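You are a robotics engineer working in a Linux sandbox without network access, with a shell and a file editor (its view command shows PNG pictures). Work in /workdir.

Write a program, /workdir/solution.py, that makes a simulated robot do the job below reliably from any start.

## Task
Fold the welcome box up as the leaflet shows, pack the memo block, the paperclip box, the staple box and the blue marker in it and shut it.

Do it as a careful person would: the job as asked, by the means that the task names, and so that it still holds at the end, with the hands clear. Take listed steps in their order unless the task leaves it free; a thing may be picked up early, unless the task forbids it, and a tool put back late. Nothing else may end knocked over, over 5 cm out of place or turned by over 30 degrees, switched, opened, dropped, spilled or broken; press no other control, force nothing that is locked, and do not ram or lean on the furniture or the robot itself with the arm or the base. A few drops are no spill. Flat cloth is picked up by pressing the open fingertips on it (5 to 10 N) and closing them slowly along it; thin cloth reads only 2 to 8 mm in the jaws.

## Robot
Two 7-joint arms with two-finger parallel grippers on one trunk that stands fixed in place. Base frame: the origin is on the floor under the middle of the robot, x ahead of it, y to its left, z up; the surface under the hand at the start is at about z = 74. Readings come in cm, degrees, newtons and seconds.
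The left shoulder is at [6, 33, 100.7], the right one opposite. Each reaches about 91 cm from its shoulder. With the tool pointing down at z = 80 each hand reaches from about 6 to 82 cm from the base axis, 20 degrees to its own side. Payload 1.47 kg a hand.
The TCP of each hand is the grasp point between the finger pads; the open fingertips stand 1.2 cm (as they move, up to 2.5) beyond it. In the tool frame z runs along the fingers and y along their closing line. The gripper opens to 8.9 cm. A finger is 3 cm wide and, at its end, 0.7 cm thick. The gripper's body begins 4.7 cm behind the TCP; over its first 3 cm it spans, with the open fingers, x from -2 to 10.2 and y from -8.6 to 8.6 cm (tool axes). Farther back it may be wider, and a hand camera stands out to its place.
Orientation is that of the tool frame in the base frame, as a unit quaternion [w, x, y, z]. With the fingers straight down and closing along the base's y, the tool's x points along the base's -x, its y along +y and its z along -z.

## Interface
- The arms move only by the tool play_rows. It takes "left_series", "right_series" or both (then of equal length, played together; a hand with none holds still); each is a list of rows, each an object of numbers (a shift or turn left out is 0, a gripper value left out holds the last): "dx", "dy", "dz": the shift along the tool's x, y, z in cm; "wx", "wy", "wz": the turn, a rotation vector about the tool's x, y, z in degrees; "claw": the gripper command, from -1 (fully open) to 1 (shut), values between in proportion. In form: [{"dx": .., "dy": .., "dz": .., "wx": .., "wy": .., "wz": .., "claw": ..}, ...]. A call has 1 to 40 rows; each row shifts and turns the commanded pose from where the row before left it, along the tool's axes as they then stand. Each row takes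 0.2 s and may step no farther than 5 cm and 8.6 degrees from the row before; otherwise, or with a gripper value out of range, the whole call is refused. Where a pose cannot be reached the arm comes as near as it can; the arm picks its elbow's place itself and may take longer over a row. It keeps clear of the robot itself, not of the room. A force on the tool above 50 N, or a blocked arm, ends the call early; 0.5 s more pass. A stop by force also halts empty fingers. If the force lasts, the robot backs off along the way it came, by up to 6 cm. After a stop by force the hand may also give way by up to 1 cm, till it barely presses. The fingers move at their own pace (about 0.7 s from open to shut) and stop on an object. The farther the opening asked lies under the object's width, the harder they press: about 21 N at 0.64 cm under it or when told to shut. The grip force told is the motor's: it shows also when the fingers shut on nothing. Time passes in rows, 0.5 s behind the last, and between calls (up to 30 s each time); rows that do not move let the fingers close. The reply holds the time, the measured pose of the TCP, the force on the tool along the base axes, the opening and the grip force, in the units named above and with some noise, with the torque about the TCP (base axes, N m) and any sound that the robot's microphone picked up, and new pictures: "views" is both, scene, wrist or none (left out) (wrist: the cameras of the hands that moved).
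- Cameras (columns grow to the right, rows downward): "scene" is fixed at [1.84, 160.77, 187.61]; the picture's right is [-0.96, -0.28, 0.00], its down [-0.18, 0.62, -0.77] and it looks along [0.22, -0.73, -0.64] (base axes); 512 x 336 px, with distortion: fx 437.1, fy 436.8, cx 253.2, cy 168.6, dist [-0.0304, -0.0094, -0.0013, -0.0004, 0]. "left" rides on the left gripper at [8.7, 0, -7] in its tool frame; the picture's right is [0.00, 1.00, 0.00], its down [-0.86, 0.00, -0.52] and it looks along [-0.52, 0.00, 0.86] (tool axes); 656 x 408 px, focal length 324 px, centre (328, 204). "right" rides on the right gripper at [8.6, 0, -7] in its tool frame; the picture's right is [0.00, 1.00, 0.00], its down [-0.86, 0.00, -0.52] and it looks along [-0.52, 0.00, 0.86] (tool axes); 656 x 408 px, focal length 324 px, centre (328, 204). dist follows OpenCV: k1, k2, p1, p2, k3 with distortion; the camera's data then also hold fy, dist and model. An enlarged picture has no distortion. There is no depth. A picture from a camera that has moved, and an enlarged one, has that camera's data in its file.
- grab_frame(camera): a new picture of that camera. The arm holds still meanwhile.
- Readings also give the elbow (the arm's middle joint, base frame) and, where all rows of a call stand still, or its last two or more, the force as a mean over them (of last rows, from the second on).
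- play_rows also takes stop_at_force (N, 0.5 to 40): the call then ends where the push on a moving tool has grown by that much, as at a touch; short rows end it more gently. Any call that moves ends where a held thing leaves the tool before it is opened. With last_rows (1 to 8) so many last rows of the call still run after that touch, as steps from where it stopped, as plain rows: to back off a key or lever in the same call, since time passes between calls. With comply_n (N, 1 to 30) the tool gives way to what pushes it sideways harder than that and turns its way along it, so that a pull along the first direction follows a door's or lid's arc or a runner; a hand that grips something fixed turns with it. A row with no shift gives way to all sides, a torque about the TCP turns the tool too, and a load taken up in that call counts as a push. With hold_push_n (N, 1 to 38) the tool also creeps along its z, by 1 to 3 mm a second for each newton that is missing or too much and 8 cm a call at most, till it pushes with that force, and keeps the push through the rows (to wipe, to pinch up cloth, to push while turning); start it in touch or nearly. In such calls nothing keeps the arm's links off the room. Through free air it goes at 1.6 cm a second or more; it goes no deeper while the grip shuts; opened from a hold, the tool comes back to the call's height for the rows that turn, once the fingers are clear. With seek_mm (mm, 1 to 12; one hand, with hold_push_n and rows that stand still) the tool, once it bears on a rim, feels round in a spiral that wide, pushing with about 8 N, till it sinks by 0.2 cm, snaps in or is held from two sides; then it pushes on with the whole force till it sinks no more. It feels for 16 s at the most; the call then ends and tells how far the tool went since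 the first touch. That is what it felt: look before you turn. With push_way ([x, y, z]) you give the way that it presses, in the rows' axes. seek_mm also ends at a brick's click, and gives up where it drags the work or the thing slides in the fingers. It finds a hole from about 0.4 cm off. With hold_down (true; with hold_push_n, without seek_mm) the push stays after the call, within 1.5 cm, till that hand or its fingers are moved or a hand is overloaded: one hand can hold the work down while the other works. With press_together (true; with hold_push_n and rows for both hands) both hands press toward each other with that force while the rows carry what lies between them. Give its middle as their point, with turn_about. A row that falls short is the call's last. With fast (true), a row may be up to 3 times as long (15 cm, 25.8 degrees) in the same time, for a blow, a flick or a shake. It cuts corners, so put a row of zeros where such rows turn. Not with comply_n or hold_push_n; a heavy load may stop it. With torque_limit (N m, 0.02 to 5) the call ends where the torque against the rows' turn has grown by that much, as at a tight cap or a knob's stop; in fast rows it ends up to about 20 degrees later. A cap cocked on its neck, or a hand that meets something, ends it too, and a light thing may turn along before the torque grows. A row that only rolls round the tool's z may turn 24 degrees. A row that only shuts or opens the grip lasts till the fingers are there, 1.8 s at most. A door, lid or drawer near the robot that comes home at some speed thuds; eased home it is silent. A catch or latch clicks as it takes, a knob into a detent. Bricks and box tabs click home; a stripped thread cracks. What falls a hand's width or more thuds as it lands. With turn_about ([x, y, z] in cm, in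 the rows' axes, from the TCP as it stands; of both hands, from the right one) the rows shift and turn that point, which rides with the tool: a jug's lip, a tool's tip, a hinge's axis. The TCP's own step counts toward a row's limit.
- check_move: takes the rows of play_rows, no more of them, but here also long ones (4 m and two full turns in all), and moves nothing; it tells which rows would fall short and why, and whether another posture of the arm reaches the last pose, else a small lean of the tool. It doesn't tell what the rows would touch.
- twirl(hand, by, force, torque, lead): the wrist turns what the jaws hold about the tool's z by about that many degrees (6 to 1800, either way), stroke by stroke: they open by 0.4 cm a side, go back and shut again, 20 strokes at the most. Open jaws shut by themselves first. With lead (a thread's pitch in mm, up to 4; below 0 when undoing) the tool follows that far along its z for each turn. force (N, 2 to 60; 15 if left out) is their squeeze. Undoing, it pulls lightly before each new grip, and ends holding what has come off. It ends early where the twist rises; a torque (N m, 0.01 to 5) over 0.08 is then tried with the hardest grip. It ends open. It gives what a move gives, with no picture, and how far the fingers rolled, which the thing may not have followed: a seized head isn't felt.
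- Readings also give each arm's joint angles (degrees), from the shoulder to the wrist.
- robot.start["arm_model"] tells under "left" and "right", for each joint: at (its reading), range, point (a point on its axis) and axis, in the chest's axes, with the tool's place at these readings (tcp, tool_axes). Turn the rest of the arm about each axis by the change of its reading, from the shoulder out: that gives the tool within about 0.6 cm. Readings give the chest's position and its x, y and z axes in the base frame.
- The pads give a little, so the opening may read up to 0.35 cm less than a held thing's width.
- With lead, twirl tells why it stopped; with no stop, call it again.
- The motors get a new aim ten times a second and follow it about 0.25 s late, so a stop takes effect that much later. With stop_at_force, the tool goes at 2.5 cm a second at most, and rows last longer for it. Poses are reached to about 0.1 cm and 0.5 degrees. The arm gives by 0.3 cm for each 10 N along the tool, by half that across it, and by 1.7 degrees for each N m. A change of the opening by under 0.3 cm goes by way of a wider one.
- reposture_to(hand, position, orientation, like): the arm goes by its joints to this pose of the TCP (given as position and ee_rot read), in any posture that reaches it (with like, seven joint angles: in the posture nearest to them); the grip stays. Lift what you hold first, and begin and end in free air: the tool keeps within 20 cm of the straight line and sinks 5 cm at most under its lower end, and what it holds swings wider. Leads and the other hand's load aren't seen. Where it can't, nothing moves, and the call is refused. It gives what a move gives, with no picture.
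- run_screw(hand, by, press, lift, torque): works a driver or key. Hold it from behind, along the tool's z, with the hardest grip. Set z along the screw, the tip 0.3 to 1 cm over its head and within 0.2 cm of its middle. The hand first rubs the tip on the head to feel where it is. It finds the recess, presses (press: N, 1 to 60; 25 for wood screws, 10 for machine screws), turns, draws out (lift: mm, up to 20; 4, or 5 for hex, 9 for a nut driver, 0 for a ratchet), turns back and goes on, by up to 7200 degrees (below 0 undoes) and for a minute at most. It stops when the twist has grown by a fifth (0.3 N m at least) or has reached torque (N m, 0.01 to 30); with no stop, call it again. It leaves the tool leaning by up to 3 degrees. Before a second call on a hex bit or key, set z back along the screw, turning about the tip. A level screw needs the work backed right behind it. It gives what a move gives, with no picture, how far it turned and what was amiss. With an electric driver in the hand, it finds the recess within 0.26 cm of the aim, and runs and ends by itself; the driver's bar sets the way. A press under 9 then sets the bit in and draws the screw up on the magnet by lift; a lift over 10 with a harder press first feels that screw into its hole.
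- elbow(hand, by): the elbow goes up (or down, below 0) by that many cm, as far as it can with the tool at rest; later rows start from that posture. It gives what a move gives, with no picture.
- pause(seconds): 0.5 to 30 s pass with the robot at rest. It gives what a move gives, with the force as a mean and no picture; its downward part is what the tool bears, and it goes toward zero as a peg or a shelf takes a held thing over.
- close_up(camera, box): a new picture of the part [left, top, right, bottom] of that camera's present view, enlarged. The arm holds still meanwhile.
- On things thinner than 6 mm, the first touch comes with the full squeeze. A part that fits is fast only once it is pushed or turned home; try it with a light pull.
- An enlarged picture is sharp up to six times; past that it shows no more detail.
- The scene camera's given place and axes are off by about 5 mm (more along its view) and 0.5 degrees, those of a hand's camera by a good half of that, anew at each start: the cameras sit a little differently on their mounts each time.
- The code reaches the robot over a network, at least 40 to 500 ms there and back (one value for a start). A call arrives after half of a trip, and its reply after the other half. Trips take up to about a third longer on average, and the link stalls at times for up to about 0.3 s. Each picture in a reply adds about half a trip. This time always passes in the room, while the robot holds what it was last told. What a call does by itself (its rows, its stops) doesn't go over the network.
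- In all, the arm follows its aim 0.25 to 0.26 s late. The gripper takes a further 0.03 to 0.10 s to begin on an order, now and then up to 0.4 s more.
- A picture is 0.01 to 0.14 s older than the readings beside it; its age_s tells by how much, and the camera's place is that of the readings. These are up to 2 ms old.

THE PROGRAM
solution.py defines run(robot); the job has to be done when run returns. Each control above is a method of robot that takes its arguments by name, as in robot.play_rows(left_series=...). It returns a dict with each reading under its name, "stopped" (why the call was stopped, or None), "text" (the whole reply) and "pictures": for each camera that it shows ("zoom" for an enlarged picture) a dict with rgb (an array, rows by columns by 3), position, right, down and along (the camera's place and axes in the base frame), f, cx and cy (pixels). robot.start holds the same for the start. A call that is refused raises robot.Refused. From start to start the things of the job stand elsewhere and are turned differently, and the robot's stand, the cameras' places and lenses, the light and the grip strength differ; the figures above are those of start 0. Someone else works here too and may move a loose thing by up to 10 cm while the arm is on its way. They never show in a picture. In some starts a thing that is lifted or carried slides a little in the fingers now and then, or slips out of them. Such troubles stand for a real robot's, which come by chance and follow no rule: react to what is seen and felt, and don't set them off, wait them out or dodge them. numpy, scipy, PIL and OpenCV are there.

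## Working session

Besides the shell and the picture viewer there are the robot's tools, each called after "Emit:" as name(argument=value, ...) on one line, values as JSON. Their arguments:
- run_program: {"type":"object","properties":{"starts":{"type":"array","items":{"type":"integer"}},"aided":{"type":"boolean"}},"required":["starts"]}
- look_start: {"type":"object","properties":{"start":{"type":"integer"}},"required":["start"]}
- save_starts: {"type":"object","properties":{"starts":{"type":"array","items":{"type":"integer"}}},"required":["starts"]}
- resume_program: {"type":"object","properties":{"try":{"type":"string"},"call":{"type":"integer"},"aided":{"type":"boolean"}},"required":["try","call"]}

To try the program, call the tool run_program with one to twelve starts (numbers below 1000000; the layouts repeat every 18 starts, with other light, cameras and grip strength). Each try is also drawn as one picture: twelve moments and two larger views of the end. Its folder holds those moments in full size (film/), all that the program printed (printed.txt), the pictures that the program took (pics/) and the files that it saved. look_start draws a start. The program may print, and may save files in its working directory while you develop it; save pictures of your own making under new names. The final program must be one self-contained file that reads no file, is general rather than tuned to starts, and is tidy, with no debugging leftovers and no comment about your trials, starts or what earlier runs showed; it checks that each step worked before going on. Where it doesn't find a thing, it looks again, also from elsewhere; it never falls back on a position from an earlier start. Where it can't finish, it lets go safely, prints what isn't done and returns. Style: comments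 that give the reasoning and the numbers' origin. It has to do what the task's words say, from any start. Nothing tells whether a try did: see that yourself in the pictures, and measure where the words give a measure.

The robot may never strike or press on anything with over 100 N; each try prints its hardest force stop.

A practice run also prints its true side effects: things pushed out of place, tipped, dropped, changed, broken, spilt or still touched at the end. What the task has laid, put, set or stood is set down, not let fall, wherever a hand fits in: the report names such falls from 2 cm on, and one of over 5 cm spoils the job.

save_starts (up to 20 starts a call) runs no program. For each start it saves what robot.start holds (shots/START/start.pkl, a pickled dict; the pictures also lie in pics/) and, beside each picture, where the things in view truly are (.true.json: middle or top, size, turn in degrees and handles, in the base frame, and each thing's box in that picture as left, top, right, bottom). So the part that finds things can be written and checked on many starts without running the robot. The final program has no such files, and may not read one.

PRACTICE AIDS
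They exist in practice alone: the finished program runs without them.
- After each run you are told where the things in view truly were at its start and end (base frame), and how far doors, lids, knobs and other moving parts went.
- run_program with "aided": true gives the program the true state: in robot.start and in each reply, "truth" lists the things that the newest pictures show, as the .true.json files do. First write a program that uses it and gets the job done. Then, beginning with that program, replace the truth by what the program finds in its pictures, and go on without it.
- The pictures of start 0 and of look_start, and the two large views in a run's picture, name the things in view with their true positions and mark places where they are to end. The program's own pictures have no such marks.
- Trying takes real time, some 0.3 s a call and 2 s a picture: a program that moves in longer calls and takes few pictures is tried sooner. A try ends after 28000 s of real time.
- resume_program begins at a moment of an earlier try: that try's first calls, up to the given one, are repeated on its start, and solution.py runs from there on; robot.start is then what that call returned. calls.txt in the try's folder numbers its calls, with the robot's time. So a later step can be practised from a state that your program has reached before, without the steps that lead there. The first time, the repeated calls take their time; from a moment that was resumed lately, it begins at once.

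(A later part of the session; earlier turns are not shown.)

```bash
cd /workdir; cat src/blank.py src/dev.py; cat src/job.py
```

```text
# ---------------------------------------------------------------- the blank
# Measured on the flat blank, in cm. The origin is on the table under the middle of the base, u
# points away from the robot and v to its left, where the lid is. Creases lie at half the thickness.

CARD = 0.3
HALF_U, HALF_V = 9.65, 9.15     # the base, from crease to crease
WALL = 5.05                     # a wall, from its crease to its edge
EAR_V = 8.85                    # the ears' creases
INNER_END, LID_START, LID_END, FLAP_END = 19.75, 14.3, 31.63, 35.9
WING_U = 9.2


def mirrored(half):
    """An outline from its half at u > 0."""
    return half + [(-u, v) for u, v in half[::-1]]


def make_panels():
    """name: (parent, a point of the crease, the way from the crease to the edge, outline)."""
    panels = {
        "base": (None, (0, 0), (0, 0), mirrored([(9.65, -9.15), (9.65, 9.15)])),
        "front wall": ("base", (0, -9.15), (0, -1), mirrored([(9.65, -14.2), (9.65, -9.15)])),
        "wall top": ("front wall", (0, -14.2), (0, -1), mirrored([(9.2, -14.9), (9.2, -14.2)])),
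        "inner wall": ("wall top", (0, -14.9), (0, -1), mirrored([(9.0, -19.75), (9.2, -14.9)])),
        "back wall": ("base", (0, 9.15), (0, 1), mirrored([(9.65, 9.15), (9.65, 14.3)])),
        "lid": ("back wall", (0, 14.3), (0, 1), mirrored([(9.2, 14.3), (9.2, 31.63)])),
        "flap": ("lid", (0, 31.63), (0, 1), mirrored([(8.7, 31.63), (7.5, 35.9)])),
    }
    for side, s in (("near", -1), ("far", 1)):
        def placed(outline, t=1):
            return [(s * u, t * v) for u, v in outline][::s * t]
        panels[side + " side"] = ("base", (s * 9.65, 0), (s, 0),
                                  placed([(9.65, -8.85), (14.7, -8.85), (14.7, 8.85), (9.65, 8.85)]))
        panels[side + " wing"] = ("lid", (s * 9.2, 23), (s, 0),
                                  placed([(9.2, 15.0), (11.7, 16.6), (13.4, 19.7), (13.4, 29.4), (9.2, 30.9)]))
        for end, t in (("front", -1), ("back", 1)):
            panels[f"{side} {end} ear"] = (side + " side", (s * 12.2, t * 8.85), (0, t),
                                           placed([(10.0, 8.85), (14.5, 8.85), (14.5, 13.2), (13.0, 14.7), (10.0, 14.7)], t))
    return panels


PANELS = make_panels()


class Box:
    """Where the box lies and how far each crease is folded (degrees)."""

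    def __init__(self, centre, yaw):
        self.centre, self.yaw = np.array(centre, float), yaw
        self.angle = {name: 0.0 for name in PANELS}

    @property
    def axes(self):
        return rot_z(self.yaw)

    def at(self, u, v, z=0.0):
        return self.centre + self.axes @ vec(u, v, z)

    def local(self, p):
        return (p - self.centre) @ self.axes

    def frame(self, name):
        """Turn and shift that take a point of the flat panel to the base frame."""
        parent, (u, v), out, _ = PANELS[name]
        if parent is None:
            return self.axes, self.centre
        R, t = self.frame(parent)
        hinge, fold = vec(u, v, CARD / 2), rot(np.cross(vec(*out, 0), UP), self.angle[name])
        return R @ fold, t + R @ (hinge - fold @ hinge)

    def corners(self, name, z=CARD / 2):
        R, t = self.frame(name)
        return t + np.array([(u, v, z) for u, v in PANELS[name][3]]) @ R.T

# ---- dev only
import pickle
TN={'left side':'near side','right side':'far side','lid flap':'flap','left lid wing':'near wing','right lid wing':'far wing','left front ear':'near front ear','left back ear':'near back ear','right front ear':'far front ear','right back ear':'far back ear'}
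class Spy:
    def __init__(s,robot):
        s._r=robot; s.start=robot.start; s.Refused=robot.Refused; s.log=[]; s.n=0; s.tag=''; s.truth={}; s.fresh={}
        s._see(robot.start)
        if 'arm_model' not in s.start:
            P('no arm model', list(s.start)); s.start=dict(pickle.load(open('/workdir/shots/0/start.pkl','rb')),**s.start)
    def _see(s,r):
        if r.get('pictures'):
            s.fresh={}
            for t in r.get('truth') or []:
                n=t['name'].replace('welcome box ',''); n=TN.get(n,n); s.truth[n]=t; s.fresh[n]=t
    def __getattr__(s,name):
        f=getattr(s._r,name)
        def g(**kw):
            r=f(**kw); s.n+=1; s._see(r)
            s.log.append(dict(n=s.n,name=name,tag=s.tag,kw=kw,r=r))
            if r.get('stopped') and 'stop_at_force' not in kw: P('   !',s.n,r['stopped'][:150])
            for w in ("click","thud","short") if name!="check_move" else ():
                if w in r['text']: P('   *',s.n,r['text'][max(0,r['text'].index(w)-60):][:160].replace('\n',' '))
            return r
        return g
    def save(s): pickle.dump(s.log,open('log.pkl','wb'))
def angles(spy):
    sh=lambda n:''.join(w[0] for w in n.split()).upper() if ' ' in n else n
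    T=spy.fresh
    return ' '.join(f"{sh(n)}={t['now']:.0f}" for n,t in T.items() if 'now' in t and abs(t['now'])>0.5)+''.join(f" box{t['centre']},{t['yaw']},{t['tilt']}" for n,t in T.items() if n=='welcome box')
def true_box(spy,box=None):
    t=spy.truth['welcome box']
    b=box or Box((0,0,74),0)
    b.centre=vec(*t['centre'][:2],74); b.yaw=t['yaw']
    for n,t in spy.truth.items():
        if n in PANELS and 'now' in t: b.angle[n]=t['now']
    return b
_out=open('out.txt','w')
def P(*a): print(*a,file=_out,flush=True)
np.set_printoptions(suppress=True,precision=2,linewidth=200)

class Job(Hands):
    def __init__(self, robot):
        super().__init__(robot)
        for c in ('scene','right','left'):
            if 'welcome box' not in robot.truth: robot.grab_frame(camera=c)
        self.box = true_box(robot)
        self.home = Box(self.box.centre, self.box.yaw)

    def see(self, arm, tag=''):
        box = self.box
        keep = dict(box.angle)
        self.robot.grab_frame(camera=arm if isinstance(arm, str) else arm.name); true_box(self.robot, box); F = self.robot.fresh
        for n in PANELS:
            if n not in F: box.angle[n] = keep[n]
        if 'lid' in F and 'back wall' not in F:
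            pv = box.local(vec(*F['lid']['pivot'])); box.angle['back wall'] = float(np.degrees(np.arctan2(pv[2] - 0.15, pv[1] - 9.15)))
        P(self.robot.n, tag, angles(self.robot), *[f"{a.name[0]} {box.local(a.pos)} F{np.round(box.axes.T @ a.force, 0)}" for a in (self.left, self.right) if a is arm or arm == 'scene'])

    # ------------------------------------------------------------ getting about

    def tool(self, yaw, lean=0.0, away=0.0):
        """Tool axes: the camera toward the robot (yaw 0), the front (90), the leaflet (180) or the lid (270);
        the wrist leaning toward the front by `lean` and toward the leaflet by `away`."""
        return self.box.axes @ rot_y(away) @ rot_x(lean) @ rot_z(yaw) @ DOWN

    def station(self, arm):
        """A free point on the arm's side of the box, above the standing lid and the leaflet (27 cm)."""
        return self.box.at(-2, 22 * arm.side, 35)

    def go(self, arm, hover, then=()):
        self.travel(arm, self.station(arm), hover, then)

    def leave(self, arm):
        """Draw back along the fingers, then rise to the station."""
        self.move(arm, backed(arm.pose, 3), raised(backed(arm.pose, 3), 7), (self.station(arm), arm.R, arm.opening))

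    def hold_pose(self, arm, u, v, lean=25):
        return pose_for(self.box.at(u, v, CARD), self.tool(180 + 90 * arm.side, -lean * arm.side), 6.5, x=1.5)

    def hold(self, arm, u, v, lean=25):
        """Set both fingertips on the base."""
        pose = self.hold_pose(arm, u, v, lean)
        self.go(arm, raised(pose, 9), [pose])
        self.move(arm, raised(pose, 0.5))
        self.press(arm, -10 * UP, 8)

    def brace(self, arm, force, against=(0, 0, 0)):
        """Press down, and take out the sideways strain that this leaves in the arm."""
        self.press(arm, -force * UP, 8, hold_down=True)
        for _ in range(2):
            off = (arm.force - against) * vec(1, 1, 0)
            if np.linalg.norm(off) < 2:
                break
            self.move(arm, *[(arm.p + 0.08 * off, arm.R, arm.opening)] * 3, push=-force * UP, hold_down=True)

    def best_place(self, needs):
        """Where the box should lie for these (arm, pose), which move with it."""
        box, home = self.box, self.home
        wrists = box.local(np.array([p - WRIST * R[:, 2] for _, (p, R, _) in needs]))
        shoulders = np.array([arm.shoulder for arm, _ in needs])
        base = np.array([(*corner, 0) for corner in PANELS["base"][3]])
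        points = box.local(np.vstack([hull(pose) for _, pose in needs] + [box.corners(name) for name in PANELS]))
        best = None
        for turn in range(-30, 31, 5):
            for u in np.arange(-9, 9.1, 1.5):
                for v in np.arange(-18, 12.1, 2):
                    place = Box(box.at(u, v), box.yaw + turn)
                    stretch = np.linalg.norm(place.centre + wrists @ place.axes.T - shoulders, axis=1)
                    pu, pv, pz = home.local(place.centre + points @ place.axes.T).T
                    over = max(0, (pu - 15.2 - 0.7 * pz).max(), (-20.5 - pv[pz < 3.5]).max(initial=0), (-20.5 - pu).max() - 99,
                               -14.7 - home.local(place.centre + base @ place.axes.T)[:, 0].min())
                    cost = (max(0, 28 - stretch.min()) ** 2 + max(0, stretch.max() - 65) ** 2 + 100 * over
                            + 0.1 * np.hypot(u, v) + 0.05 * abs(turn) + 2 * bool(u or v or turn))
                    if best is None or cost < best[0]:
                        best = cost, place, (u, v, turn, stretch.min(), stretch.max(), over)
        P('  place', np.array(best[2]))
        return best[1]

    def carried(self, arm, place):
        turn = rot_z(place.yaw - self.box.yaw)
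        return place.centre + turn @ (arm.p - self.box.centre), turn @ arm.R, arm.opening

    def arrange(self, holder, needs, pinched=False):
        """Slide the box, under the holder's fingertips, to where the next poses are in easy reach."""
        box, place = self.box, self.best_place([(holder, holder.pose), *needs])
        if np.linalg.norm(place.centre - box.centre) > 0.1 or place.yaw != box.yaw:
            if not pinched:
                self.press(holder, -8 * UP, 6)
            self.move(holder, self.carried(holder, place), step=0.8, turn=2, push=None if pinched else -8 * UP)
            box.centre, box.yaw = place.centre, place.yaw
            P('  meant', box.centre, box.yaw)

    # ------------------------------------------------------------ walls

    def edge_pose(self, edge, inward, R0, opening):
        """The fingers side by side at a flat panel's edge, one a little ahead of the other."""
        x = 1.5 * np.sign(inward @ R0[:, 0])
        y = (opening / 2 + 0.3) * np.sign(np.cross(UP, inward) @ R0[:, 1])
        a, b = vec(x, -y, tip_reach(opening)), vec(x, y, tip_reach(opening))
        R = rot_z(5) @ R0
        return (edge + R0 @ vec(0, -y, 0) - 0.7 * inward - R @ a, R, opening), a, b

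    def raise_panel(self, arm, edge, inward, R0, length, opening, force):
        start, a, b = self.edge_pose(edge, inward, R0, opening)
        tip, R = (a + b) / 2, start[1]
        self.move(arm, raised(start, 4), raised(start, 0.4))
        for _ in range(4):
            self.press(arm, -4 * UP, 5)
            if arm.force[2] > 2.5:
                break
        table = arm.pos[2]
        self.move(arm, *[(arm.pos + 0.05 * UP + 0.4 * inward, R, opening)] * 7, push=9 * inward)
        p, path = vec(*arm.p[:2], table + 0.05), []
        roll = np.degrees(0.98 / (opening + 0.6))
        for pivot, axis, angle, rows in ((b, UP, 0, 1), (b, inward, -roll, 6), (a, UP, -11, 6), (b, inward, roll, 3), (b, UP, 6, 3)):
            for _ in range(rows):
                turn = rot(axis, angle / rows)
                p, R = p + R @ pivot - turn @ R @ pivot, turn @ R
                path.append((p, R, opening))
        self.move(arm, *path, push=9 * inward)
        crease = arm.pos + arm.ori @ tip + length * inward
        crease[2] = self.box.centre[2] + CARD / 2

        def pose(angle, lean, reach=None):
            out, normal = -cos(angle) * inward + sin(angle) * UP, -sin(angle) * inward - cos(angle) * UP
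            R = rot(np.cross(inward, UP), lean) @ R0
            p = crease + (reach or length) * out + CARD / 2 * normal
            if not reach:
                p += np.interp(angle, (35, 60), (0.7, 1.2)) * R[:, 2]
            return p - R @ tip, R, opening
        ahead = (arm.p - arm.pos) @ inward * inward
        path = [pose(a, np.interp(length * sin(a), (0.9, 1.9), (0, 16))) for a in np.linspace(np.degrees(0.9 / length), 46, 14)]
        self.move(arm, *[(p + ahead, R, w) for p, R, w in path], push=force * inward)
        return crease, tip, pose

    def side_poses(self, arm, s):
        inward, R0 = self.box.axes @ vec(-s, 0, 0), self.tool(90 - 90 * s)
        edge = self.box.at(s * (HALF_U + WALL), 3.5 * arm.side)
        start = self.edge_pose(edge, inward, R0, 6.0)[0]
        leaning = pose_for(edge + 1.5 * UP - inward, rot(np.cross(inward, UP), 16) @ R0, 6.0)
        return edge, inward, R0, [start, leaning, pose_for(edge + 7 * inward + 2.5 * UP, R0, 6.0)]

    def fold_side(self, name, arm, holder):
        box, s = self.box, PANELS[name][2][0]
        self.hold(holder, -s, 6 * holder.side)
        self.arrange(holder, [(arm, pose) for pose in self.side_poses(arm, s)[3]])
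        self.brace(holder, 36, box.axes @ vec(-5 * s, 0, 0))
        poses = self.side_poses(arm, s)[3]
        self.go(arm, raised(poses[0], 8), poses)
        self.see(arm, name)
        edge, inward, R0, _ = self.side_poses(arm, s)
        crease, tip, pose = self.raise_panel(arm, edge, inward, R0, WALL, 6.0, 9)
        path = [pose(a, 16) for a in (54, 61, 68)] + [pose(a, np.interp(a, (75, 100), (16, 0)), 3.9) for a in range(75, 146, 7)]
        self.move(arm, *path, pose(150, 0, 3.9))
        for _ in range(2):
            off = arm.pos + arm.ori @ tip - crease
            angle = np.degrees(np.arctan2(off[2], -off @ inward)) + 2.2
            self.shift(arm, 1.5 * (pose(147, 0, 3.9)[0] - pose(angle, 0, 3.9)[0]))
        self.rest(14); P('  held', angle, box.axes.T @ arm.force)
        out = crease - 2.0 * inward + 4 * UP - R0 @ tip, R0, 6.0
        self.move(arm, *[pose(a, 0, 3.9) for a in (135, 120, 105, 90)], out, raised(out, 7))
        self.see(arm, 'done')
        if box.angle[name] < 70: raise Failed(name)

    def ear_pose(self, su, sv, away, u, v, opening):
        """The leading corner of the inner finger's pad, from the ear's crease (outward is positive)."""
        R = self.tool(-90 * sv, -25 * sv, away)
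        point = self.box.at(su * (HALF_U + 0.2 + u), sv * (EAR_V + v), 3.2)
        return pose_for(point, R, opening, x=-1.5, finger=np.sign(-su * self.box.axes[:, 0] @ R[:, 1]))

    def fold_ear(self, name, arm, holder):
        box, wide = self.box, 7.0
        su, sv = np.sign(PANELS[name][1])
        self.arrange(holder, [(arm, self.ear_pose(su, sv, 0, *at)) for at in ((4, 3.5, 0), (-2.5, -3, wide))])
        self.brace(holder, 22)
        corner = lambda *at: self.ear_pose(su, sv, 0, *at)

        def pose(angle, opening):
            thick = np.interp(angle, (60, 90), (0.9, 0))
            return corner(-4.0 * sin(angle) + 0.15 * cos(angle) + thick, 4.0 * cos(angle) + 0.15 * sin(angle), opening)
        self.go(arm, raised(corner(4.0, 3.5, 0.0), 7), [corner(4.0, 3.5, 0.0), pose(70, wide), pose(140, wide)])
        self.see(arm, name)
        end = 1.75
        self.move(arm, raised(corner(4.0, 3.5, 0.0), 4), corner(4.0, 3.5, 0.0), *[pose(a, np.interp(a, (0, 50), (0, wide))) for a in range(0, 141, 10)])
        self.move(arm, *[corner(0.15 - end, -4.0, end)] * 4, step=0.5)
        self.rest(2)
        self.grip(arm, wide)
        self.move(arm, corner(-0.25 - wide, -4.0, wide), *[corner(1.0 - wide, -4.0, wide)] * 2, step=0.7)
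        self.shift(arm, 7 * UP); self.see(arm, 'ear done')
        if box.angle[name] < 70: raise Failed(name)

    def raise_front(self):
        box, arm = self.box, self.right
        poses = lambda: [self.edge_pose(box.at(0, -INNER_END), box.axes[:, 1], self.tool(90), 4.5)[0], pose_for(box.at(0, -9, 3), self.tool(90, 16), 4.5)]
        self.arrange(self.left, [(arm, pose) for pose in poses()])
        self.brace(self.left, 30, 5 * box.axes[:, 1])
        self.go(arm, raised(poses()[0], 8), poses())
        self.see(arm, 'front')
        inward = box.axes[:, 1]
        crease, tip, pose = self.raise_panel(arm, box.at(0, -INNER_END), inward, self.tool(90), 10.5, 4.5, 3.5)
        self.move(arm, *[pose(a, 16) for a in (50, 55, 60, 65, 70)], *[pose(a, 16, 8.5) for a in (76, 82, 88, 94)])
        self.rest(5)
        self.shift(arm, -10 * inward, step=1.5); self.see(arm, 'front free')

    def roll_front(self):
        box, arm = self.box, self.right

        def corner(v, z, lean, opening):
            R = self.tool(180, lean)
            return pose_for(box.at(0, v, z), R, opening, finger=np.sign(box.axes[:, 1] @ R[:, 1]))

        def pose(a):
            top = min(a, 90)
            hinge = vec(0, -HALF_V + 0.7 * sin(top), 5.2 + 0.7 * cos(top))
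            p = hinge + 3.6 * vec(0, sin(a), cos(a)) + 0.15 * vec(0, -cos(a), sin(a))
            lean = np.interp(a, (0, 90, 165), (15, 22, 0))
            v = p[1] - np.interp(a, (60, 90), (0.6, 0))
            return corner(v, p[2], lean, np.interp(a, (20, 60), (0, 6)) if a < 90 else (v + 9.3) * cos(lean) + np.interp(a, (90, 135), (1.2, 0)))
        self.shift(arm, 6 * UP)
        self.go(arm, corner(-19, 15, 15, 0), [corner(-19, 7, 15, 0), pose(90), pose(150)])
        self.move(arm, corner(-19, 7, 15, 0))
        self.move(arm, corner(-15, 8, 15, 0), corner(-12, 9, 15, 0), corner(-9.6, 9.3, 15, 0), step=0.8)
        self.move(arm, *[pose(a) for a in (20, 40, 60, 75, 90, 105, 120, 135, 150)], step=0.4, turn=3); self.see(arm, 'rolled')
        low = lambda w, z=0.45: corner(-9.3 + w, z, 0, w)
        self.move(arm, low(3.1, 1.2), low(3.1), step=0.3, turn=3)
        self.heard = ""
        self.move(arm, *[low(w) for w in (2.6, 2.2, 1.8, 1.4, 1.0) for _ in range(2)])
        self.grip(arm, 0); self.see(arm, f'latched {arm.width} {"click" in self.heard}')

    # ------------------------------------------------------------ lid

    def posed(self, **angles):
        """A copy of the box with some creases folded otherwise."""
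        box = Box(self.box.centre, self.box.yaw)
        box.angle = {**self.box.angle, **{name.replace("_", " "): angle for name, angle in angles.items()}}
        return box

    def flap_pose(self, wall, lid, flap, opening=0.0):
        F, t = self.posed(back_wall=wall, lid=lid, flap=flap).frame("flap")
        R = F @ np.c_[(-1, 0, 0), (0, 0, -1), (0, -1, 0)]
        return pose_for(t + F @ vec(0, LID_END + 1.8, CARD / 2), R, 0.3)[:2] + (opening,)

    def raise_back(self):
        box, arm, holder = self.box, self.left, self.right
        self.leave(arm)
        self.arrange(holder, [(arm, self.flap_pose(*at)) for at in ((0, 25, 0), (40, 15, 0), (88, 12, 0))] + [(holder, self.hold_pose(holder, 4, 8, 10))], pinched=True)
        self.see(holder, 'carried')
        level, edge, tilt = holder.pose, box.at(0, -HALF_V - CARD / 2), rot(box.axes[:, 0], 12)
        tilted = lambda pose: (edge + tilt @ (pose[0] - edge), tilt @ pose[1], pose[2])
        pose = tilted(self.flap_pose(-2, -2, 18, 6.0))
        self.go(arm, raised(backed(pose, 7), 6), [backed(pose, 6), pose, self.flap_pose(40, 15, 0), self.flap_pose(88, 12, 0)])
        self.move(holder, tilted(level), turn=2)
        self.move(arm, backed(pose, 6)); self.see(arm, 'tilted')
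        self.move(arm, pose, step=2)
        self.grip(arm, 2)
        self.move(holder, level, turn=2)
        self.grip(holder, 4)
        self.move(arm, self.flap_pose(4, 20, 4, 2.0), step=1)
        self.grip(arm, 0)
        self.shift(holder, 9 * UP)
        self.hold(holder, 0, 1, 28)
        self.brace(holder, 30); self.see('scene', 'held')
        for lo, hi in ((4, 32), (32, 60), (60, 88)):
            first = self.flap_pose(lo, 14, 0)
            ahead = (arm.p - first[0]) @ first[1][:, 2]
            self.move(arm, *[backed(self.flap_pose(a, 14, 0), -ahead) for a in np.linspace(lo, hi, 13)], push=-8 * arm.R[:, 2]); self.see('scene', f'pulled {hi} {ahead:.2f}')
        self.rest(6)
        self.move(arm, *[self.flap_pose(w, l, 0) for w, l in zip(np.linspace(86, 58, 8), np.linspace(20, 60, 8))]); self.see('scene', 'creased')
        self.rest(3)
        self.move(arm, *[self.flap_pose(w, l, 0) for w, l in zip(np.linspace(58, 49, 6), np.linspace(60, 35, 6))])
        self.grip(arm, 5)
        self.move(arm, backed(arm.pose, 6)); self.see('scene', 'back up')

    def on_panel(self, box, name, s, slant, point, opening, finger=0):
        """The fingers along a panel, pointing at the lid's hinge and slanting toward its middle."""
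        F, t = box.frame(name)
        z, x = vec(-s * sin(slant), -cos(slant), 0), vec(-s * cos(slant), sin(slant), 0)
        R = F @ np.c_[x, np.cross(z, x), z]
        return pose_for(t + F @ point, R, opening, x=1.5, finger=finger * np.sign(R[:, 1] @ F[:, 2]))

    def twist_pose(self, name, fold, opening=0.0):
        s = PANELS[name][2][0]
        point = vec(s * (WING_U + 2.2), 28.4, CARD / 2)
        return self.on_panel(self.posed(**{name: fold}), name, s, 22, point, 0.3)[:2] + (opening,)

    def squeeze_pose(self, name, fold, opening=None):
        s, r = PANELS[name][2][0], 3.1
        inward, depth = -r * cos(fold) - 0.15 * sin(fold), r * sin(fold) - 0.15 * cos(fold)
        if opening is None:
            opening = depth + np.interp(fold, (100, 135, 163), (2.5, 0.25, -0.05))
        return self.on_panel(self.box, "lid", s, 33, vec(s * (WING_U - inward), 28.3, CARD / 2 + depth), opening, finger=1)

    def fold_wing(self, name):
        box, arm, holder = self.box, self.left, self.right
        twist, squeeze = lambda *a: self.twist_pose(name, *a), lambda *a: self.squeeze_pose(name, *a)
        poses = lambda: [twist(0, 7.5), twist(65), twist(130), twist(70), squeeze(50), squeeze(163)]
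        self.arrange(holder, [(arm, pose) for pose in poses()])
        self.brace(holder, 34)
        self.go(arm, backed(twist(0, 7.5), 9), poses())
        self.see('scene', name)
        self.move(arm, backed(twist(0, 7.5), 8), twist(0, 7.5), step=2)
        self.grip(arm, 0)
        self.move(arm, *[twist(a) for a in range(0, 131, 5)]); keep = dict(box.angle); self.see('scene', f'twisted {arm.width} {arm.torque}'); box.angle = keep
        self.rest(3)
        self.move(arm, *[twist(a) for a in range(130, 74, -5)])
        self.grip(arm, 2.5)
        self.move(arm, backed(twist(75, 2.5), 5), step=1.5); self.see('scene', 'let go')
        self.move(arm, backed(squeeze(45), 6), squeeze(45), step=2)
        for lo, hi in ((45, 100), (100, 135), (135, 163)):
            self.move(arm, *[squeeze(a) for a in np.linspace(lo, hi, 5)[1:]], squeeze(hi), step=0.4); keep = dict(box.angle); self.see('scene', f'swept {hi} {arm.width}'); box.angle = keep
        self.rest(8)
        self.move(arm, *[squeeze(a) for a in (150, 135, 120, 105, 90, 75)], step=0.5)
        self.move(arm, backed(squeeze(75), 7), step=2); self.see('scene', 'wing done')

    def rim_pose(self, v=-8.8):
        R = self.tool(180, 38)
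        return pose_for(self.box.at(0, v, 5.35), R, 3.0, finger=np.sign(R[2, 1]))

    def clamp_rim(self):
        arm, pose = self.right, self.rim_pose()
        self.go(arm, raised(pose, 6), [pose])
        self.move(arm, raised(pose, 0.5))
        self.press(arm, -20 * UP, 12, hold_down=True)

    def fold_flap(self):
        box, arm = self.box, self.left
        wall, lid = box.angle["back wall"], box.angle["lid"]

        def pose(fold, opening=0.0):
            share = np.interp(fold, (20, 110), (1, min(1, 48 / (wall + lid))))
            return self.flap_pose(wall * share, lid * share, fold, opening)
        self.go(arm, backed(pose(0, 7.5), 8), [pose(a) for a in (0, 40, 80, 120)])
        self.move(arm, pose(0, 7.5), step=2)
        self.grip(arm, 0)
        self.move(arm, *[pose(a) for a in range(0, 126, 5)]); self.see('scene', f'twisted {arm.width} {arm.torque}')
        self.rest(8)
        self.move(arm, *[pose(a) for a in range(125, 74, -5)])
        self.grip(arm, 4)
        self.move(arm, backed(arm.pose, 6)); self.see('scene', 'flap done')


def run(robot):
    robot=Spy(robot); j=Job(robot); L,R=j.left,j.right; box=j.box
    try:
      if STAGE>0:
        j.home=Box(*HOME); j.see('scene','start')
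        for n,a in KNOWN.items():
            if n not in robot.fresh: box.angle[n]=a
      if STAGE<=0:
        for arm in (R,L): j.straighten(arm,j.station(arm),j.tool(180+90*arm.side))
        j.fold_side('near side',R,L)
        j.leave(L)
        j.fold_side('far side',L,R)
      if STAGE<=1:
        j.fold_ear('far back ear',L,R); j.fold_ear('near back ear',L,R)
        j.leave(R); j.hold(L,0,3,20)
        j.fold_ear('far front ear',R,L); j.fold_ear('near front ear',R,L)
      if STAGE<=2:
        j.raise_front(); j.roll_front()
      if STAGE<=3:
        j.raise_back()
      if STAGE<=4:
        j.fold_wing('far wing'); j.fold_wing('near wing')
      if STAGE<=5:
        j.leave(R); j.clamp_rim(); j.fold_flap()
    except Failed as e: P('FAILED',e)
    finally: robot.save()
```

```bash
cd /workdir; cat runs/038_start6/out.txt | cut -c1-200 | head -70; sed -n 130,180p runs/038_start6/calls.txt | cut -c1-160
```

```text
  place [ 0.    0.    0.   34.8  47.22  0.  ]
14 near side  box[45.6, 6.1, 74.1],15.0,0 r [-17.4   -3.48  10.2 ] F[1. 1. 0.]
  held 146.0093252281912 [-7.22  0.09  6.67]
25 done NS=87 NBE=-13 NFE=-13 box[45.7, 6.1, 74.1],15.0,0 r [-13.12  -3.57  13.33] F[1. 0. 1.]
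   ! 26 stopped in row 3 (left hand): the held thing left the tool; the commanded pose is now the measured one
  place [-4.5   0.    0.   44.5  59.79  0.  ]
   ! 33 stopped in row 3 (right hand): the held thing left the tool; the commanded pose is now the measured one
  meant [41.35  4.94 74.  ] 15.0
   check 7 left hand would fall short: row 4, 5, 6 (row 4: joint 7 at its end (1 is at the shoulder); short by 3.8 cm and 0.0 degrees; another posture of the arm reaches the last po
41 far side NS=87 NFE=-13 NBE=-13 box[43.6, 6.2, 74.1],14.0,0 l [14.48  3.08  9.9 ] F[-0.  0.  0.]
  held 145.49919390403417 [7.29 1.6  8.46]
   ! 52 stopped in row 3 (left hand): the held thing left the tool; the commanded pose is now the measured one
54 done NS=87 NFE=-13 FS=90 FBE=-22 FFE=-22 NBE=-13 box[43.4, 6.2, 74.1],15.0,0 l [13.01  3.53 13.33] F[-1.  0.  0.]
  place [ 0.    0.    0.   43.57 44.82  0.  ]
   check 7 left hand would fall short: row 4, 5, 6, 7 (row 4: joint 2, 7 at its end (1 is at the shoulder); short by 25.2 cm and 0.0 degrees; another posture of the arm reaches the 
61 far back ear NS=87 NFE=-13 FBE=-22 FS=90 FFE=-22 box[43.4, 6.2, 74.1],15.0,0 l [13.98 14.43 11.84] F[-0.  0.  0.]
68 ear done FBE=91 NS=87 NFE=-13 FS=90 FFE=-22 NBE=-13 box[43.4, 6.2, 74.1],15.0,0 l [ 7.32  7.08 11.29] F[1. 1. 0.]
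  place [ 4.5   0.    5.   21.24 50.17  0.  ]
   ! 69 stopped in row 6 (right hand): the held thing left the tool; the commanded pose is now the measured one
   ! 71 stopped in row 3 (right hand): the held thing left the tool; the commanded pose is now the measured one
  meant [47.75  7.36 74.  ] 20.0
78 near back ear NBE=-13 NS=87 NFE=-13 FS=90 FFE=-22 FBE=91 box[46.3, 7.2, 74.1],19.0,0 l [-12.63  14.4   11.91] F[-0.  0. -0.]
85 ear done NBE=91 NS=88 NFE=-13 FS=90 FFE=-22 FBE=91 box[46.3, 7.2, 74.1],19.0,0 l [-7.53  6.98 11.14] F[ 1.  0. -0.]
   ! 86 stopped in row 3 (right hand): the held thing left the tool; the commanded pose is now the measured one
  place [-1.5   0.    0.   39.07 63.53  0.  ]
   ! 93 stopped in row 2 (left hand): the held thing left the tool; the commanded pose is now the measured one
  meant [44.88  6.71 74.  ] 19.0
99 far front ear NBE=91 NS=88 FBE=91 FFE=-22 FS=90 NFE=-13 box[45.8, 7.0, 74.1],19.0,0 r [ 13.   -14.79  11.88] F[0. 1. 0.]
106 ear done FFE=92 NBE=91 NS=88 FBE=91 FS=90 NFE=-13 box[45.8, 7.0, 74.1],19.0,0 r [ 7.31 -7.06 11.14] F[-1.  1. -1.]
  place [ 0.    0.    0.   36.8  40.31  0.  ]
110 near front ear NBE=91 NS=88 FBE=91 NFE=-13 FS=90 FFE=92 box[45.8, 7.0, 74.1],19.0,0 r [-13.72 -14.94  11.95] F[-0. -0.  0.]
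117 ear done NFE=92 NBE=91 NS=84 FBE=91 FS=90 FFE=92 box[45.8, 7.0, 74.1],19.0,0 r [-7.26 -7.14 11.35] F[0. 0. 0.]
  place [ 0.    4.    0.   36.22 52.19  0.  ]
   ! 119 stopped in row 5 (left hand): the held thing left the tool; the commanded pose is now the measured one
  meant [44.5  10.78 74.  ] 19.0
126 front NBE=91 NS=84 FBE=90 FS=90 NFE=92 FFE=92 box[44.7, 10.3, 74.1],19.0,0 r [ -0.06 -21.58  10.44] F[ 0. -1. -0.]
135 front free IW=1 NBE=91 NS=84 FBE=90 WT=1 FS=90 NFE=92 FW=49 FFE=92 box[44.7, 10.3, 74.1],19.0,0 r [ -0.22 -20.69  10.51] F[0. 0. 0.]
142 rolled WT=70 FW=91 IW=9 FFE=96 NFE=96 NBE=91 NS=87 FBE=90 FS=90 box[44.7, 10.3, 74.1],19.0,0 r [ 0.12 -8.45  5.08] F[-1. -8. 13.]
146 latched 3.45 False FW=89 WT=96 IW=9 FFE=92 NFE=92 NBE=91 NS=90 FBE=90 FS=90 box[44.7, 10.3, 74.1],19.0,0 r [ 0.1  -8.5   3.49] F[ 5. -5. 12.]
   ! 147 stopped in row 3 (left hand): the held thing left the tool; the commanded pose is now the measured one
  place [ 0.    0.    0.   33.18 63.95  0.  ]
149 carried FW=88 WT=96 IW=9 FFE=91 NFE=90 FS=90 NS=90 FBE=90 NBE=91 box[44.4, 10.6, 74.1],19.0,0 r [ 0.13 -8.62  3.55] F[-0.  1. -1.]
154 tilted FW=76 WT=94 IW=9 FFE=89 NFE=89 FS=90 NS=90 FBE=90 NBE=91 box[44.5, 10.5, 74.1],19.0,0 l [ 0.03 40.27 11.95] F[-1.  0. -1.]
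169 held NS=88 FW=55 FS=90 NFE=91 FFE=92 IW=7 WT=60 NBE=90 FBE=90 box[43.9, 13.0, 74.1],19.0,0 l [-0.28 31.43  9.53] F[ 0. -0.  0.] r [-0.28 -1.07  2.62] F[-4. -2. 30.]
171 pulled 32 2.52 NS=88 FW=55 FS=90 NFE=91 FFE=92 IW=7 WT=59 NBE=90 FBE=90 box[43.9, 13.0, 74.1],19.0,0 l [-0.03 30.71 18.97] F[-0.  0.  0.] r [-0.27 -1.07  2.62] F[-3. -2. 29.]
173 pulled 60 -1.90 NS=88 FW=56 FS=90 NFE=91 FFE=92 IW=7 WT=59 NBE=90 FBE=90 box[43.9, 13.0, 74.1],19.0,0 l [ 0.01 20.47 30.86] F[-0. -2. -1.] r [-0.27 -1.07  2.62] F[-3. -0. 30.]
175 pulled 88 -6.06 NS=88 FW=56 FS=90 NFE=91 FFE=92 IW=7 WT=59 NBE=90 FBE=90 box[43.9, 13.0, 74.1],19.0,0 l [-0.07  3.85 36.71] F[0. 0. 0.] r [-0.27 -1.07  2.62] F[-3. -1. 30.]
178 creased NS=88 FW=56 FS=90 NFE=91 FFE=92 IW=7 WT=59 NBE=90 FBE=90 box[43.9, 13.0, 74.1],19.0,0 l [ 0.02  1.75 23.5 ] F[-0.  1. -0.] r [-0.26 -1.06  2.62] F[-3. -2. 30.]
183 back up NS=88 FW=56 FS=90 NFE=91 FFE=92 IW=7 WT=59 NBE=90 FBE=90 box[43.9, 13.0, 74.1],19.0,0 l [ 0.02 15.51 31.43] F[-0. -0. -0.] r [-0.26 -1.05  2.62] F[-3. -1. 31.]
  place [-1.5   0.   15.   29.52 55.47  0.  ]
   ! 185 stopped in row 8 (right hand): the held thing left the tool; the commanded pose is now the measured one
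  meant [42.48 12.51 74.  ] 34.0
   ! 191 stopped in row 26 (left hand): the force on the tool passed its limit at 58 N (the readings are from after the stop); the commanded pose is now the me
FAILED the left arm was stopped
130 280.7 s play_rows
131 284.3 s play_rows
132 286.6 s play_rows
133 292.2 s pause
134 294.2 s play_rows
135 294.3 s grab_frame
136 295.3 s play_rows
137 295.4 s check_move
138 300.5 s play_rows
139 301.7 s play_rows
140 304.9 s play_rows
141 311.2 s play_rows
142 311.2 s grab_frame
143 313.8 s play_rows
144 316.3 s play_rows
145 322.1 s play_rows
146 322.2 s grab_frame
147 323.2 s play_rows
148 325.8 s play_rows
149 326.2 s grab_frame
150 326.3 s check_move
151 331.3 s play_rows
152 333.8 s play_rows
153 334.8 s play_rows
154 334.9 s grab_frame
155 336.3 s play_rows
156 337.7 s play_rows
157 339.4 s play_rows
158 341.8 s play_rows
159 342.8 s play_rows
160 343.9 s play_rows
161 345.1 s play_rows
162 345.2 s check_move
163 351.5 s play_rows
164 352.9 s play_rows
165 355.0 s play_rows
166 357.2 s play_rows
167 358.4 s play_rows
168 360.1 s play_rows
169 360.1 s grab_frame
170 363.6 s play_rows
171 363.6 s grab_frame
172 366.9 s play_rows
173 366.9 s grab_frame
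174 370.2 s play_rows
175 370.3 s grab_frame
176 376.9 s pause
177 379.5 s play_rows
178 379.6 s grab_frame
179 383.2 s pause
180 385.0 s play_rows
```

```bash
cd /workdir; grep -n "def roll_front" -A42 src/job_old1.py; ls runs; cat show.py lg.py
```

```text
157:    def roll_front(self, yaw=180):
158-        box, arm = self.box, self.right
159-        inner = np.sign(box.axes[:, 1] @ self.tool(yaw)[:, 1])
160-
161-        def corner(v, z, lean, opening):
162-            R = self.tool(yaw, lean)
163-            return box.at(0, v, z) - R @ vec(0, inner * opening / 2, tip_reach(opening)), R, opening
164-        self.move(arm, corner(-19, 15, 15, 0), corner(-19, 7, 15, 0))
165-        self.move(arm, corner(-15, 8, 15, 0), corner(-12, 9, 15, 0), corner(-9.6, 9.3, 15, 0), step=0.8); self.look(arm, 'upright')
166-        for a in (20, 40, 60, 75, 90, 105, 120, 135, 150, 165, 180):
167-            top = min(a, 90)
168-            hinge = vec(0, -HALF_V + 0.7 * sin(top), 5.2 + 0.7 * cos(top))
169-            p = hinge + 3.6 * vec(0, sin(a), cos(a)) + 0.15 * vec(0, -cos(a), sin(a))
170-            lean = np.interp(a, (0, 90, 165), (15, 22, 0))
171-            v = p[1] - np.interp(a, (60, 90), (0.6, 0))
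172-            opening = np.interp(a, (20, 60), (0, 6)) if a < 90 else (v + 9.3) * cos(lean) + np.interp(a, (90, 135), (1.2, 0))
173-            self.move(arm, corner(v, p[2], lean, opening), step=0.4, turn=3); self.look(arm, f'roll {a} w={arm.width}')
174-        self.grip(arm, 0); self.look(arm, f'squeezed {arm.width}')
175-        self.grip(arm, 4); self.shift(arm, 6 * UP); self.look(arm, 'rolled')
176-
177-    def pinch_front(self):
178-        box, arm = self.box, self.right
179-        R = box.axes @ rot_y(-28) @ rot_z(180) @ DOWN
180-        self.over(arm, box.at(-3, -8.8, 0.7) - R @ vec(-1.5, 0, tip_reach(1.0)), R, 4.0, above=8)
181-        self.grip(arm, 0)
182-
183-    def carry_box(self, centre, yaw):
184-        box, arm = self.box, self.right
185-        turn = rot_z(yaw - box.yaw)
186-        self.move(arm, (centre + turn @ (arm.p - box.centre), turn @ arm.R), step=1, turn=3)
187-        box.centre, box.yaw = centre, yaw
188-
189-    def see(self, tag):
190-        names = ('back wall', 'lid', 'flap', 'near wing', 'far wing', 'near side', 'far side')
191-        keep = dict(self.box.angle)
192-        self.robot.grab_frame(camera='scene'); true_box(self.robot, self.box); F = self.robot.fresh
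193-        for n in names:
194-            if n not in F: self.box.angle[n] = keep[n]
195-        if 'lid' in F:
196-            pv = self.box.local(vec(*F['lid']['pivot'])); self.box.angle['back wall'] = float(np.degrees(np.arctan2(pv[2] - 0.15, pv[1] - 9.15)))
197-        b = self.robot.truth['welcome box']; L = self.left
198-        P(self.robot.n, tag, ' '.join(f"{''.join(w[0] for w in n.split()).upper()}={self.box.angle[n]:.0f}{'' if n in F or (n == 'back wall' and 'lid' in F) else '?'}" for n in names),
199-          b['centre'], b['yaw'], b['tilt'], 'tcp', self.box.local(L.pos), 'F', np.round(self.box.axes.T @ L.force, 1))
002_start2
003_start2
004_start6
005_start6
006_start6
007_start6
008_start6
009_start6
010_start6
011_start6
012_start6
013_start6
014_start6
015_start6
016_start6
017_start6
018_start6
019_start6
020_start17
020_start6
021_start6
022_start6
023_start6
024_start6
025_start6
026_start6
027_start6
028_start6
029_start6
030_start6
031_start6
032_start6
033_start6
034_start6
035_start6
036_start6
037_start0
038_start0
038_start6
import sys,glob,cv2,numpy as np,re
# show.py run cam cols n1 n2 ... (picture file indices) ; 'last'
run=sorted(glob.glob(f'/workdir/runs/{int(sys.argv[1]):03d}_*'))[0]
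cols=int(sys.argv[2]); fs=[]
for a in sys.argv[3:]:
    if a[0]=='f': fs+=sorted(glob.glob(f'{run}/film/{int(a[1:]):02d}_*.png'))
    else:
        m=re.match(r'(\d+)(.*)',a); fs+=sorted(glob.glob(f'{run}/pics/{int(m.group(1)):03d}_{m.group(2)}*.png'))
I=[]
for f in fs:
    im=cv2.resize(cv2.imread(f),(656,408)); im=(255*(im/255.)**0.75).astype('u1')
    cv2.putText(im,f.split('/')[-1][:-4],(5,20),0,0.7,(0,255,255),2); I.append(im)
while len(I)%cols: I.append(I[0]*0)
g=np.vstack([np.hstack(I[i:i+cols]) for i in range(0,len(I),cols)])
if g.shape[1]>1400: g=cv2.resize(g,None,fx=1400/g.shape[1],fy=1400/g.shape[1],interpolation=cv2.INTER_AREA)
cv2.imwrite('/workdir/v/a.png',g)
import sys,glob,pickle,numpy as np
run=sorted(glob.glob(f'/workdir/runs/{int(sys.argv[1]):03d}_*'))[0]
log=pickle.load(open(run+'/log.pkl','rb'))
for a in sys.argv[2:]:
    e=log[int(a.rstrip('t'))-1]; r=e['r']
    kw={k:(v if 'series' not in k else len(v)) for k,v in e['kw'].items() if k not in('position','orientation','like','push_way')}
    print(e['n'],e['name'],kw,r.get('t'),'|',r.get('stopped'))
    for s in('left','right'):
        if s+'_series' in kw or kw.get('hand')==s: print('   ',r[s+'_position'],r[s+'_force'],r[s+'_ft_torque'],r[s+'_width'])
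    if a.endswith('t'): print(r['text'][:700])
```

```bash
cd /workdir; ls runs/038_start6/pics | tail -30 | tr '\n' ' '; cat runs/021_start6/out.txt | cut -c1-200; cat runs/022_start6/out.txt | cut -c1-200; python3 lg.py 38 140 141t
```

```text
131_right.json 131_right.png 136_right.json 136_right.png 144_right.json 144_right.png 154_right.json 154_right.png 164_right.json 164_right.png 172_right.json 172_right.png 177_right.json 177_right.png 180_right.json 180_right.png 186_left.json 186_left.png 202_scene.json 202_scene.png 204_scene.json 204_scene.png 206_scene.json 206_scene.png 208_scene.json 208_scene.png 211_scene.json 211_scene.png 216_scene.json 216_scene.png 6 squeezed 1.72 FBE=161 FS=88 NS=86 FFE=-13 NFE=-9 box[41.4, 7.4, 74.1],14.0,0 tcp [9.06 7.27 4.95] F [ 0.1  0.4 -0.1]
9 nudged FBE=92 FS=92 NS=86 FFE=-13 NFE=-9 NBE=-9 box[41.4, 7.4, 74.1],14.0,0 tcp [6.15 7.09 4.18] F [1.3 1.5 2. ]
12 ear done FBE=92 FS=88 NS=86 FFE=-13 NFE=-9 box[41.4, 7.4, 74.1],14.0,0 tcp [7.37 6.96 9.44] F [-0.1  0.4 -0.3]
   * 13 arm can: row 7 (row 7: the arm would meet the robot's body; short by 3.5 cm and 0.0 degrees) right_position: [42.96, 2.41, 76.69] right_ee_rot: [-0.131, 0.769, 
   * 14 arm can: row 1 (row 1: the arm would meet the robot's body; short by 2.5 cm and 0.0 degrees) right_position: [42.96, 2.41, 76.69] right_ee_rot: [-0.131, 0.769, 
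17 squeezed 1.82 NBE=-8 NS=88 FS=88 FFE=-13 NFE=-9 FBE=92 box[41.4, 7.5, 74.1],14.0,0 tcp [-9.2   7.33  4.92] F [-0.2  0.1 -0.1]
20 nudged NBE=-8 NS=98 FS=88 NFE=-9 FFE=-13 FBE=92 box[41.4, 7.5, 74.1],14.0,0 tcp [-6.02  7.03  4.31] F [-1.5  0.2  1.2]
23 ear done NBE=-8 NS=86 FS=88 FFE=-13 NFE=-9 FBE=92 box[41.4, 7.5, 74.1],14.0,0 tcp [-7.53  7.02  9.34] F [ 0.6 -0.9 -0.4]
   ! 25 stopped in row 3 (right hand): the held thing left the tool; the commanded pose is now the measured one
  brace [-1.97 -0.21 18.17]
31 held FBE=92 FS=88 NS=86 NBE=-8 FFE=-13 NFE=-9 box[41.4, 7.4, 74.1],14.0,0 tcp [  0.19 -16.18  16.  ] F [-0.   0.1  0.1]
36 squeezed 1.8 FFE=159 FS=89 FBE=92 NS=86 NBE=-8 NFE=-9 box[41.4, 7.4, 74.1],14.0,0 tcp [ 9.05 -7.28  4.94] F [0.1 0.3 0.2]
39 nudged FFE=91 FS=92 FBE=92 NS=86 NBE=-8 NFE=-9 box[41.4, 7.5, 74.1],14.0,0 tcp [ 6.27 -7.08  4.28] F [ 2.8 -0.5  0.9]
42 ear done FFE=90 FBE=92 FS=88 NS=86 NBE=-8 NFE=-9 box[41.4, 7.5, 74.1],14.0,0 tcp [ 7.26 -7.07  9.25] F [-0.1  0.5  0.8]
47 squeezed 1.58 NFE=163 NS=88 FBE=92 FS=88 FFE=90 NBE=-8 box[41.4, 7.5, 74.1],14.0,0 tcp [-9.09 -7.19  4.8 ] F [-0.4  0.2 -0. ]
50 nudged NFE=93 NS=92 FBE=92 FS=88 FFE=90 NBE=-8 box[41.4, 7.5, 74.1],14.0,0 tcp [-6.12 -7.07  4.18] F [-0.9 -0.6 -0.3]
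53 ear done NFE=93 FBE=92 NS=86 FS=88 FFE=90 NBE=-8 box[41.5, 7.5, 74.1],14.0,0 tcp [-7.42 -6.91  9.15] F [ 0.4 -0.3  0.4]
  contact 0.030000000000001137 [-0.61 -2.24  0.38]
58 lifted IW=2 WT=2 FBE=92 FW=1 FS=88 NS=86 FFE=90 NFE=93 NBE=-8 box[41.5, 7.5, 74.1],14.0,0 tcp [  0.13 -21.23   2.46] F [ 0.  -2.  -0.6]
60 raised IW=8 WT=10 FBE=92 FS=88 NS=85 FW=27 NFE=93 FFE=90 NBE=-8 box[41.5, 7.6, 74.1],14.0,0 tcp [  0.05 -19.93   8.05] F [ 0.5 -2.   0. ]
62 front up IW=7 WT=23 FW=80 FBE=92 FS=88 NS=85 FFE=90 NFE=93 NBE=-8 box[41.5, 7.6, 74.1],14.0,0 tcp [  0.12 -11.07  10.64] F [ 0.2 -1.8  2.7]
65 front free IW=1 FBE=92 FS=88 NS=85 WT=12 NFE=93 FFE=90 FW=44 NBE=-8 box[41.5, 7.6, 74.1],14.0,0 tcp [  0.14 -21.09  10.57] F [-0.3 -0.7  0.4]
68 upright IW=6 WT=21 FW=79 FBE=92 FS=88 NS=85 NFE=93 FFE=90 NBE=-8 box[41.5, 7.6, 74.1],14.0,0 tcp [  0.03 -10.1   11.88] F [ 0.9 -0.8  0.8]
70 roll 20 w=0.0 IW=6 WT=21 FW=85 FBE=92 FS=88 NS=85 NFE=93 FFE=90 NBE=-8 box[41.5, 7.6, 74.1],14.0,0 tcp [-0.02 -9.21 11.72] F [ 0.  -1.9  0.4]
72 roll 40 w=2.97 IW=9 WT=27 FW=90 FBE=92 FS=88 NS=85 FFE=90 NFE=93 NBE=-8 box[41.5, 7.6, 74.1],14.0,0 tcp [ 0.07 -9.36 10.66] F [-0.5 -1.5  3.5]
74 roll 60 w=5.94 WT=43 IW=12 FW=91 FFE=92 NFE=93 FBE=92 FS=88 NS=85 NBE=-8 box[41.5, 7.6, 74.1],14.0,0 tcp [ 0.12 -9.73  8.6 ] F [ 0.6 -1.4  3.9]
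76 roll 75 w=5.94 WT=60 IW=12 FW=91 FFE=92 NFE=94 FBE=92 FS=88 NS=86 NBE=-8 box[41.5, 7.6, 74.1],14.0,0 tcp [ 0.09 -9.    7.53] F [ 2.  -1.   3.6]
78 roll 90 w=5.37 WT=78 IW=11 FW=91 FFE=93 NFE=96 FBE=92 FS=88 NS=88 NBE=-8 box[41.5, 7.6, 74.1],14.0,0 tcp [ 0.03 -8.08  6.47] F [ 1.1 -0.5  3.6]
80 roll 105 w=5.03 WT=90 IW=12 FW=91 NFE=96 FFE=93 FBE=92 FS=89 NS=90 NBE=-8 box[41.5, 7.6, 74.1],14.0,0 tcp [ 0.01 -7.99  6.01] F [ 1.8 -0.8  3.6]
82 roll 120 w=4.34 WT=98 IW=16 FW=91 NFE=94 FFE=92 FBE=92 FS=90 NS=91 NBE=-8 box[41.5, 7.6, 74.1],14.0,0 tcp [-0.04 -7.86  5.48] F [-0.   0.4  4.3]
84 roll 135 w=3.28 WT=97 IW=35 FW=90 NFE=92 FFE=92 FBE=92 FS=90 NS=90 NBE=-8 box[41.5, 7.6, 74.1],14.0,0 tcp [-0.01 -8.02  5.05] F [ 1.6 -0.1  4. ]
86 roll 150 w=2.49 WT=97 IW=60 FW=90 NFE=92 FFE=91 FBE=92 FS=90 NS=90 NBE=-8 box[41.5, 7.6, 74.1],14.0,0 tcp [ 0.01 -8.21  4.57] F [-1.5 -5.7  6.3]
88 roll 165 w=2.23 WT=97 IW=60 FW=90 NFE=91 FFE=90 FBE=92 FS=90 NS=90 NBE=-8 box[41.5, 7.6, 74.1],14.0,0 tcp [-0.06 -8.24  4.5 ] F [0.7 0.2 3. ]
90 roll 180 w=2.06 WT=96 IW=63 FW=89 NFE=90 FFE=90 FBE=92 FS=90 NS=90 NBE=-8 box[41.5, 7.6, 74.1],14.0,0 tcp [-0.05 -8.37  4.51] F [-3.5  3.2  8.1]
92 squeezed 2.06 WT=96 IW=64 FW=89 NFE=90 FFE=90 FBE=92 FS=90 NS=90 NBE=-8 box[41.5, 7.6, 74.1],14.0,0 tcp [-0.04 -8.37  4.51] F [-3.2  2.8  8.6]
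95 rolled IW=34 WT=56 FW=52 FBE=92 NFE=89 FS=88 NS=86 FFE=89 NBE=-8 box[41.5, 7.6, 74.1],14.0,0 tcp [-0.12 -8.67 10.11] F [-0.8 -0.7 -0.6]
2 low IW=58 FW=89 WT=97 NFE=90 FFE=90 FBE=92 FS=90 NS=90 NBE=-8 box[41.5, 7.6, 74.1],14.0,0 tcp [-0.06 -7.79  3.  ] F [ 0.9 -4.4  2.7]
4 w 2.6 2.71 IW=62 FW=89 WT=97 NFE=90 FFE=90 FBE=92 FS=90 NS=90 NBE=-8 box[41.5, 7.6, 74.1],14.0,0 tcp [-0.06 -7.98  3.  ] F [-0.2 -3.2 -0.2]
6 w 2.2 2.57 IW=69 FW=89 WT=93 NFE=90 FFE=90 FBE=92 FS=90 NS=90 NBE=-8 box[41.5, 7.6, 74.1],14.0,0 tcp [-0.08 -8.1   3.  ] F [-1.8  0.6 -0.5]
8 w 1.8 2.17 IW=84 FW=89 WT=82 NFE=90 FFE=90 FBE=92 FS=89 NS=89 NBE=-8 box[41.5, 7.6, 74.1],14.0,0 tcp [-0.02 -8.31  3.05] F [-5.6  0.3  0.6]
10 w 1.4 1.7 IW=98 FW=89 WT=74 NFE=90 FFE=90 FBE=92 NS=88 FS=88 NBE=-8 box[41.5, 7.6, 74.1],15.0,0 tcp [-0.15 -8.54  3.09] F [-1.9  3.1 -0.1]
12 w 1.0 0.97 IW=101 FW=90 WT=80 NFE=90 FFE=90 FBE=92 NS=89 FS=89 NBE=-8 box[41.6, 7.6, 74.1],14.0,0 tcp [-0.04 -8.84  2.98] F [-2.3  1.1  4.4]
   * 13  0.0, 0.0004], [0.0, 1.0, 0.0], [-0.0004, 0.0, 1.0]] heard: click, click
14 shut 0.97 IW=100 FW=90 WT=80 NFE=90 FFE=90 FBE=92 NS=89 FS=89 NBE=-8 box[41.6, 7.6, 74.1],14.0,0 tcp [-0.03 -8.85  2.96] F [-3.   0.4  3.5]
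16 up 0.97 IW=100 FW=90 WT=80 NFE=90 FFE=90 FBE=92 NS=89 FS=89 NBE=-8 box[41.5, 7.5, 74.2],14.0,0 tcp [ 0.03 -8.82  3.05] F [ 1.1  1.2 -6.7]
18 down 0.97 IW=100 FW=90 WT=80 NFE=90 FFE=90 FBE=92 NS=89 FS=89 NBE=-8 box[41.6, 7.5, 74.1],14.0,0 tcp [-0.04 -8.81  2.96] F [-4.8 -2.   1.7]
21 rolled WT=80 IW=99 FW=90 FBE=92 FFE=90 NFE=90 NS=89 FS=89 NBE=-8 box[41.6, 7.5, 74.1],14.0,0 tcp [ 0.06 -8.59  9.9 ] F [-0.6  0.   0.1]
23 5s WT=80 IW=99 FW=90 FBE=92 FFE=90 NFE=90 NS=89 FS=89 NBE=-8 box[41.6, 7.5, 74.1],14.0,0 tcp [ 0.06 -8.6   9.85] F [-0.1 -0.   0.1]Traceback (most recent call last):
  File "/workdir/lg.py", line 5, in <module>
    e=log[int(a.rstrip('t'))-1]; r=e['r']
      ~~~^^^^^^^^^^^^^^^^^^^^^^
IndexError: list index out of range
```

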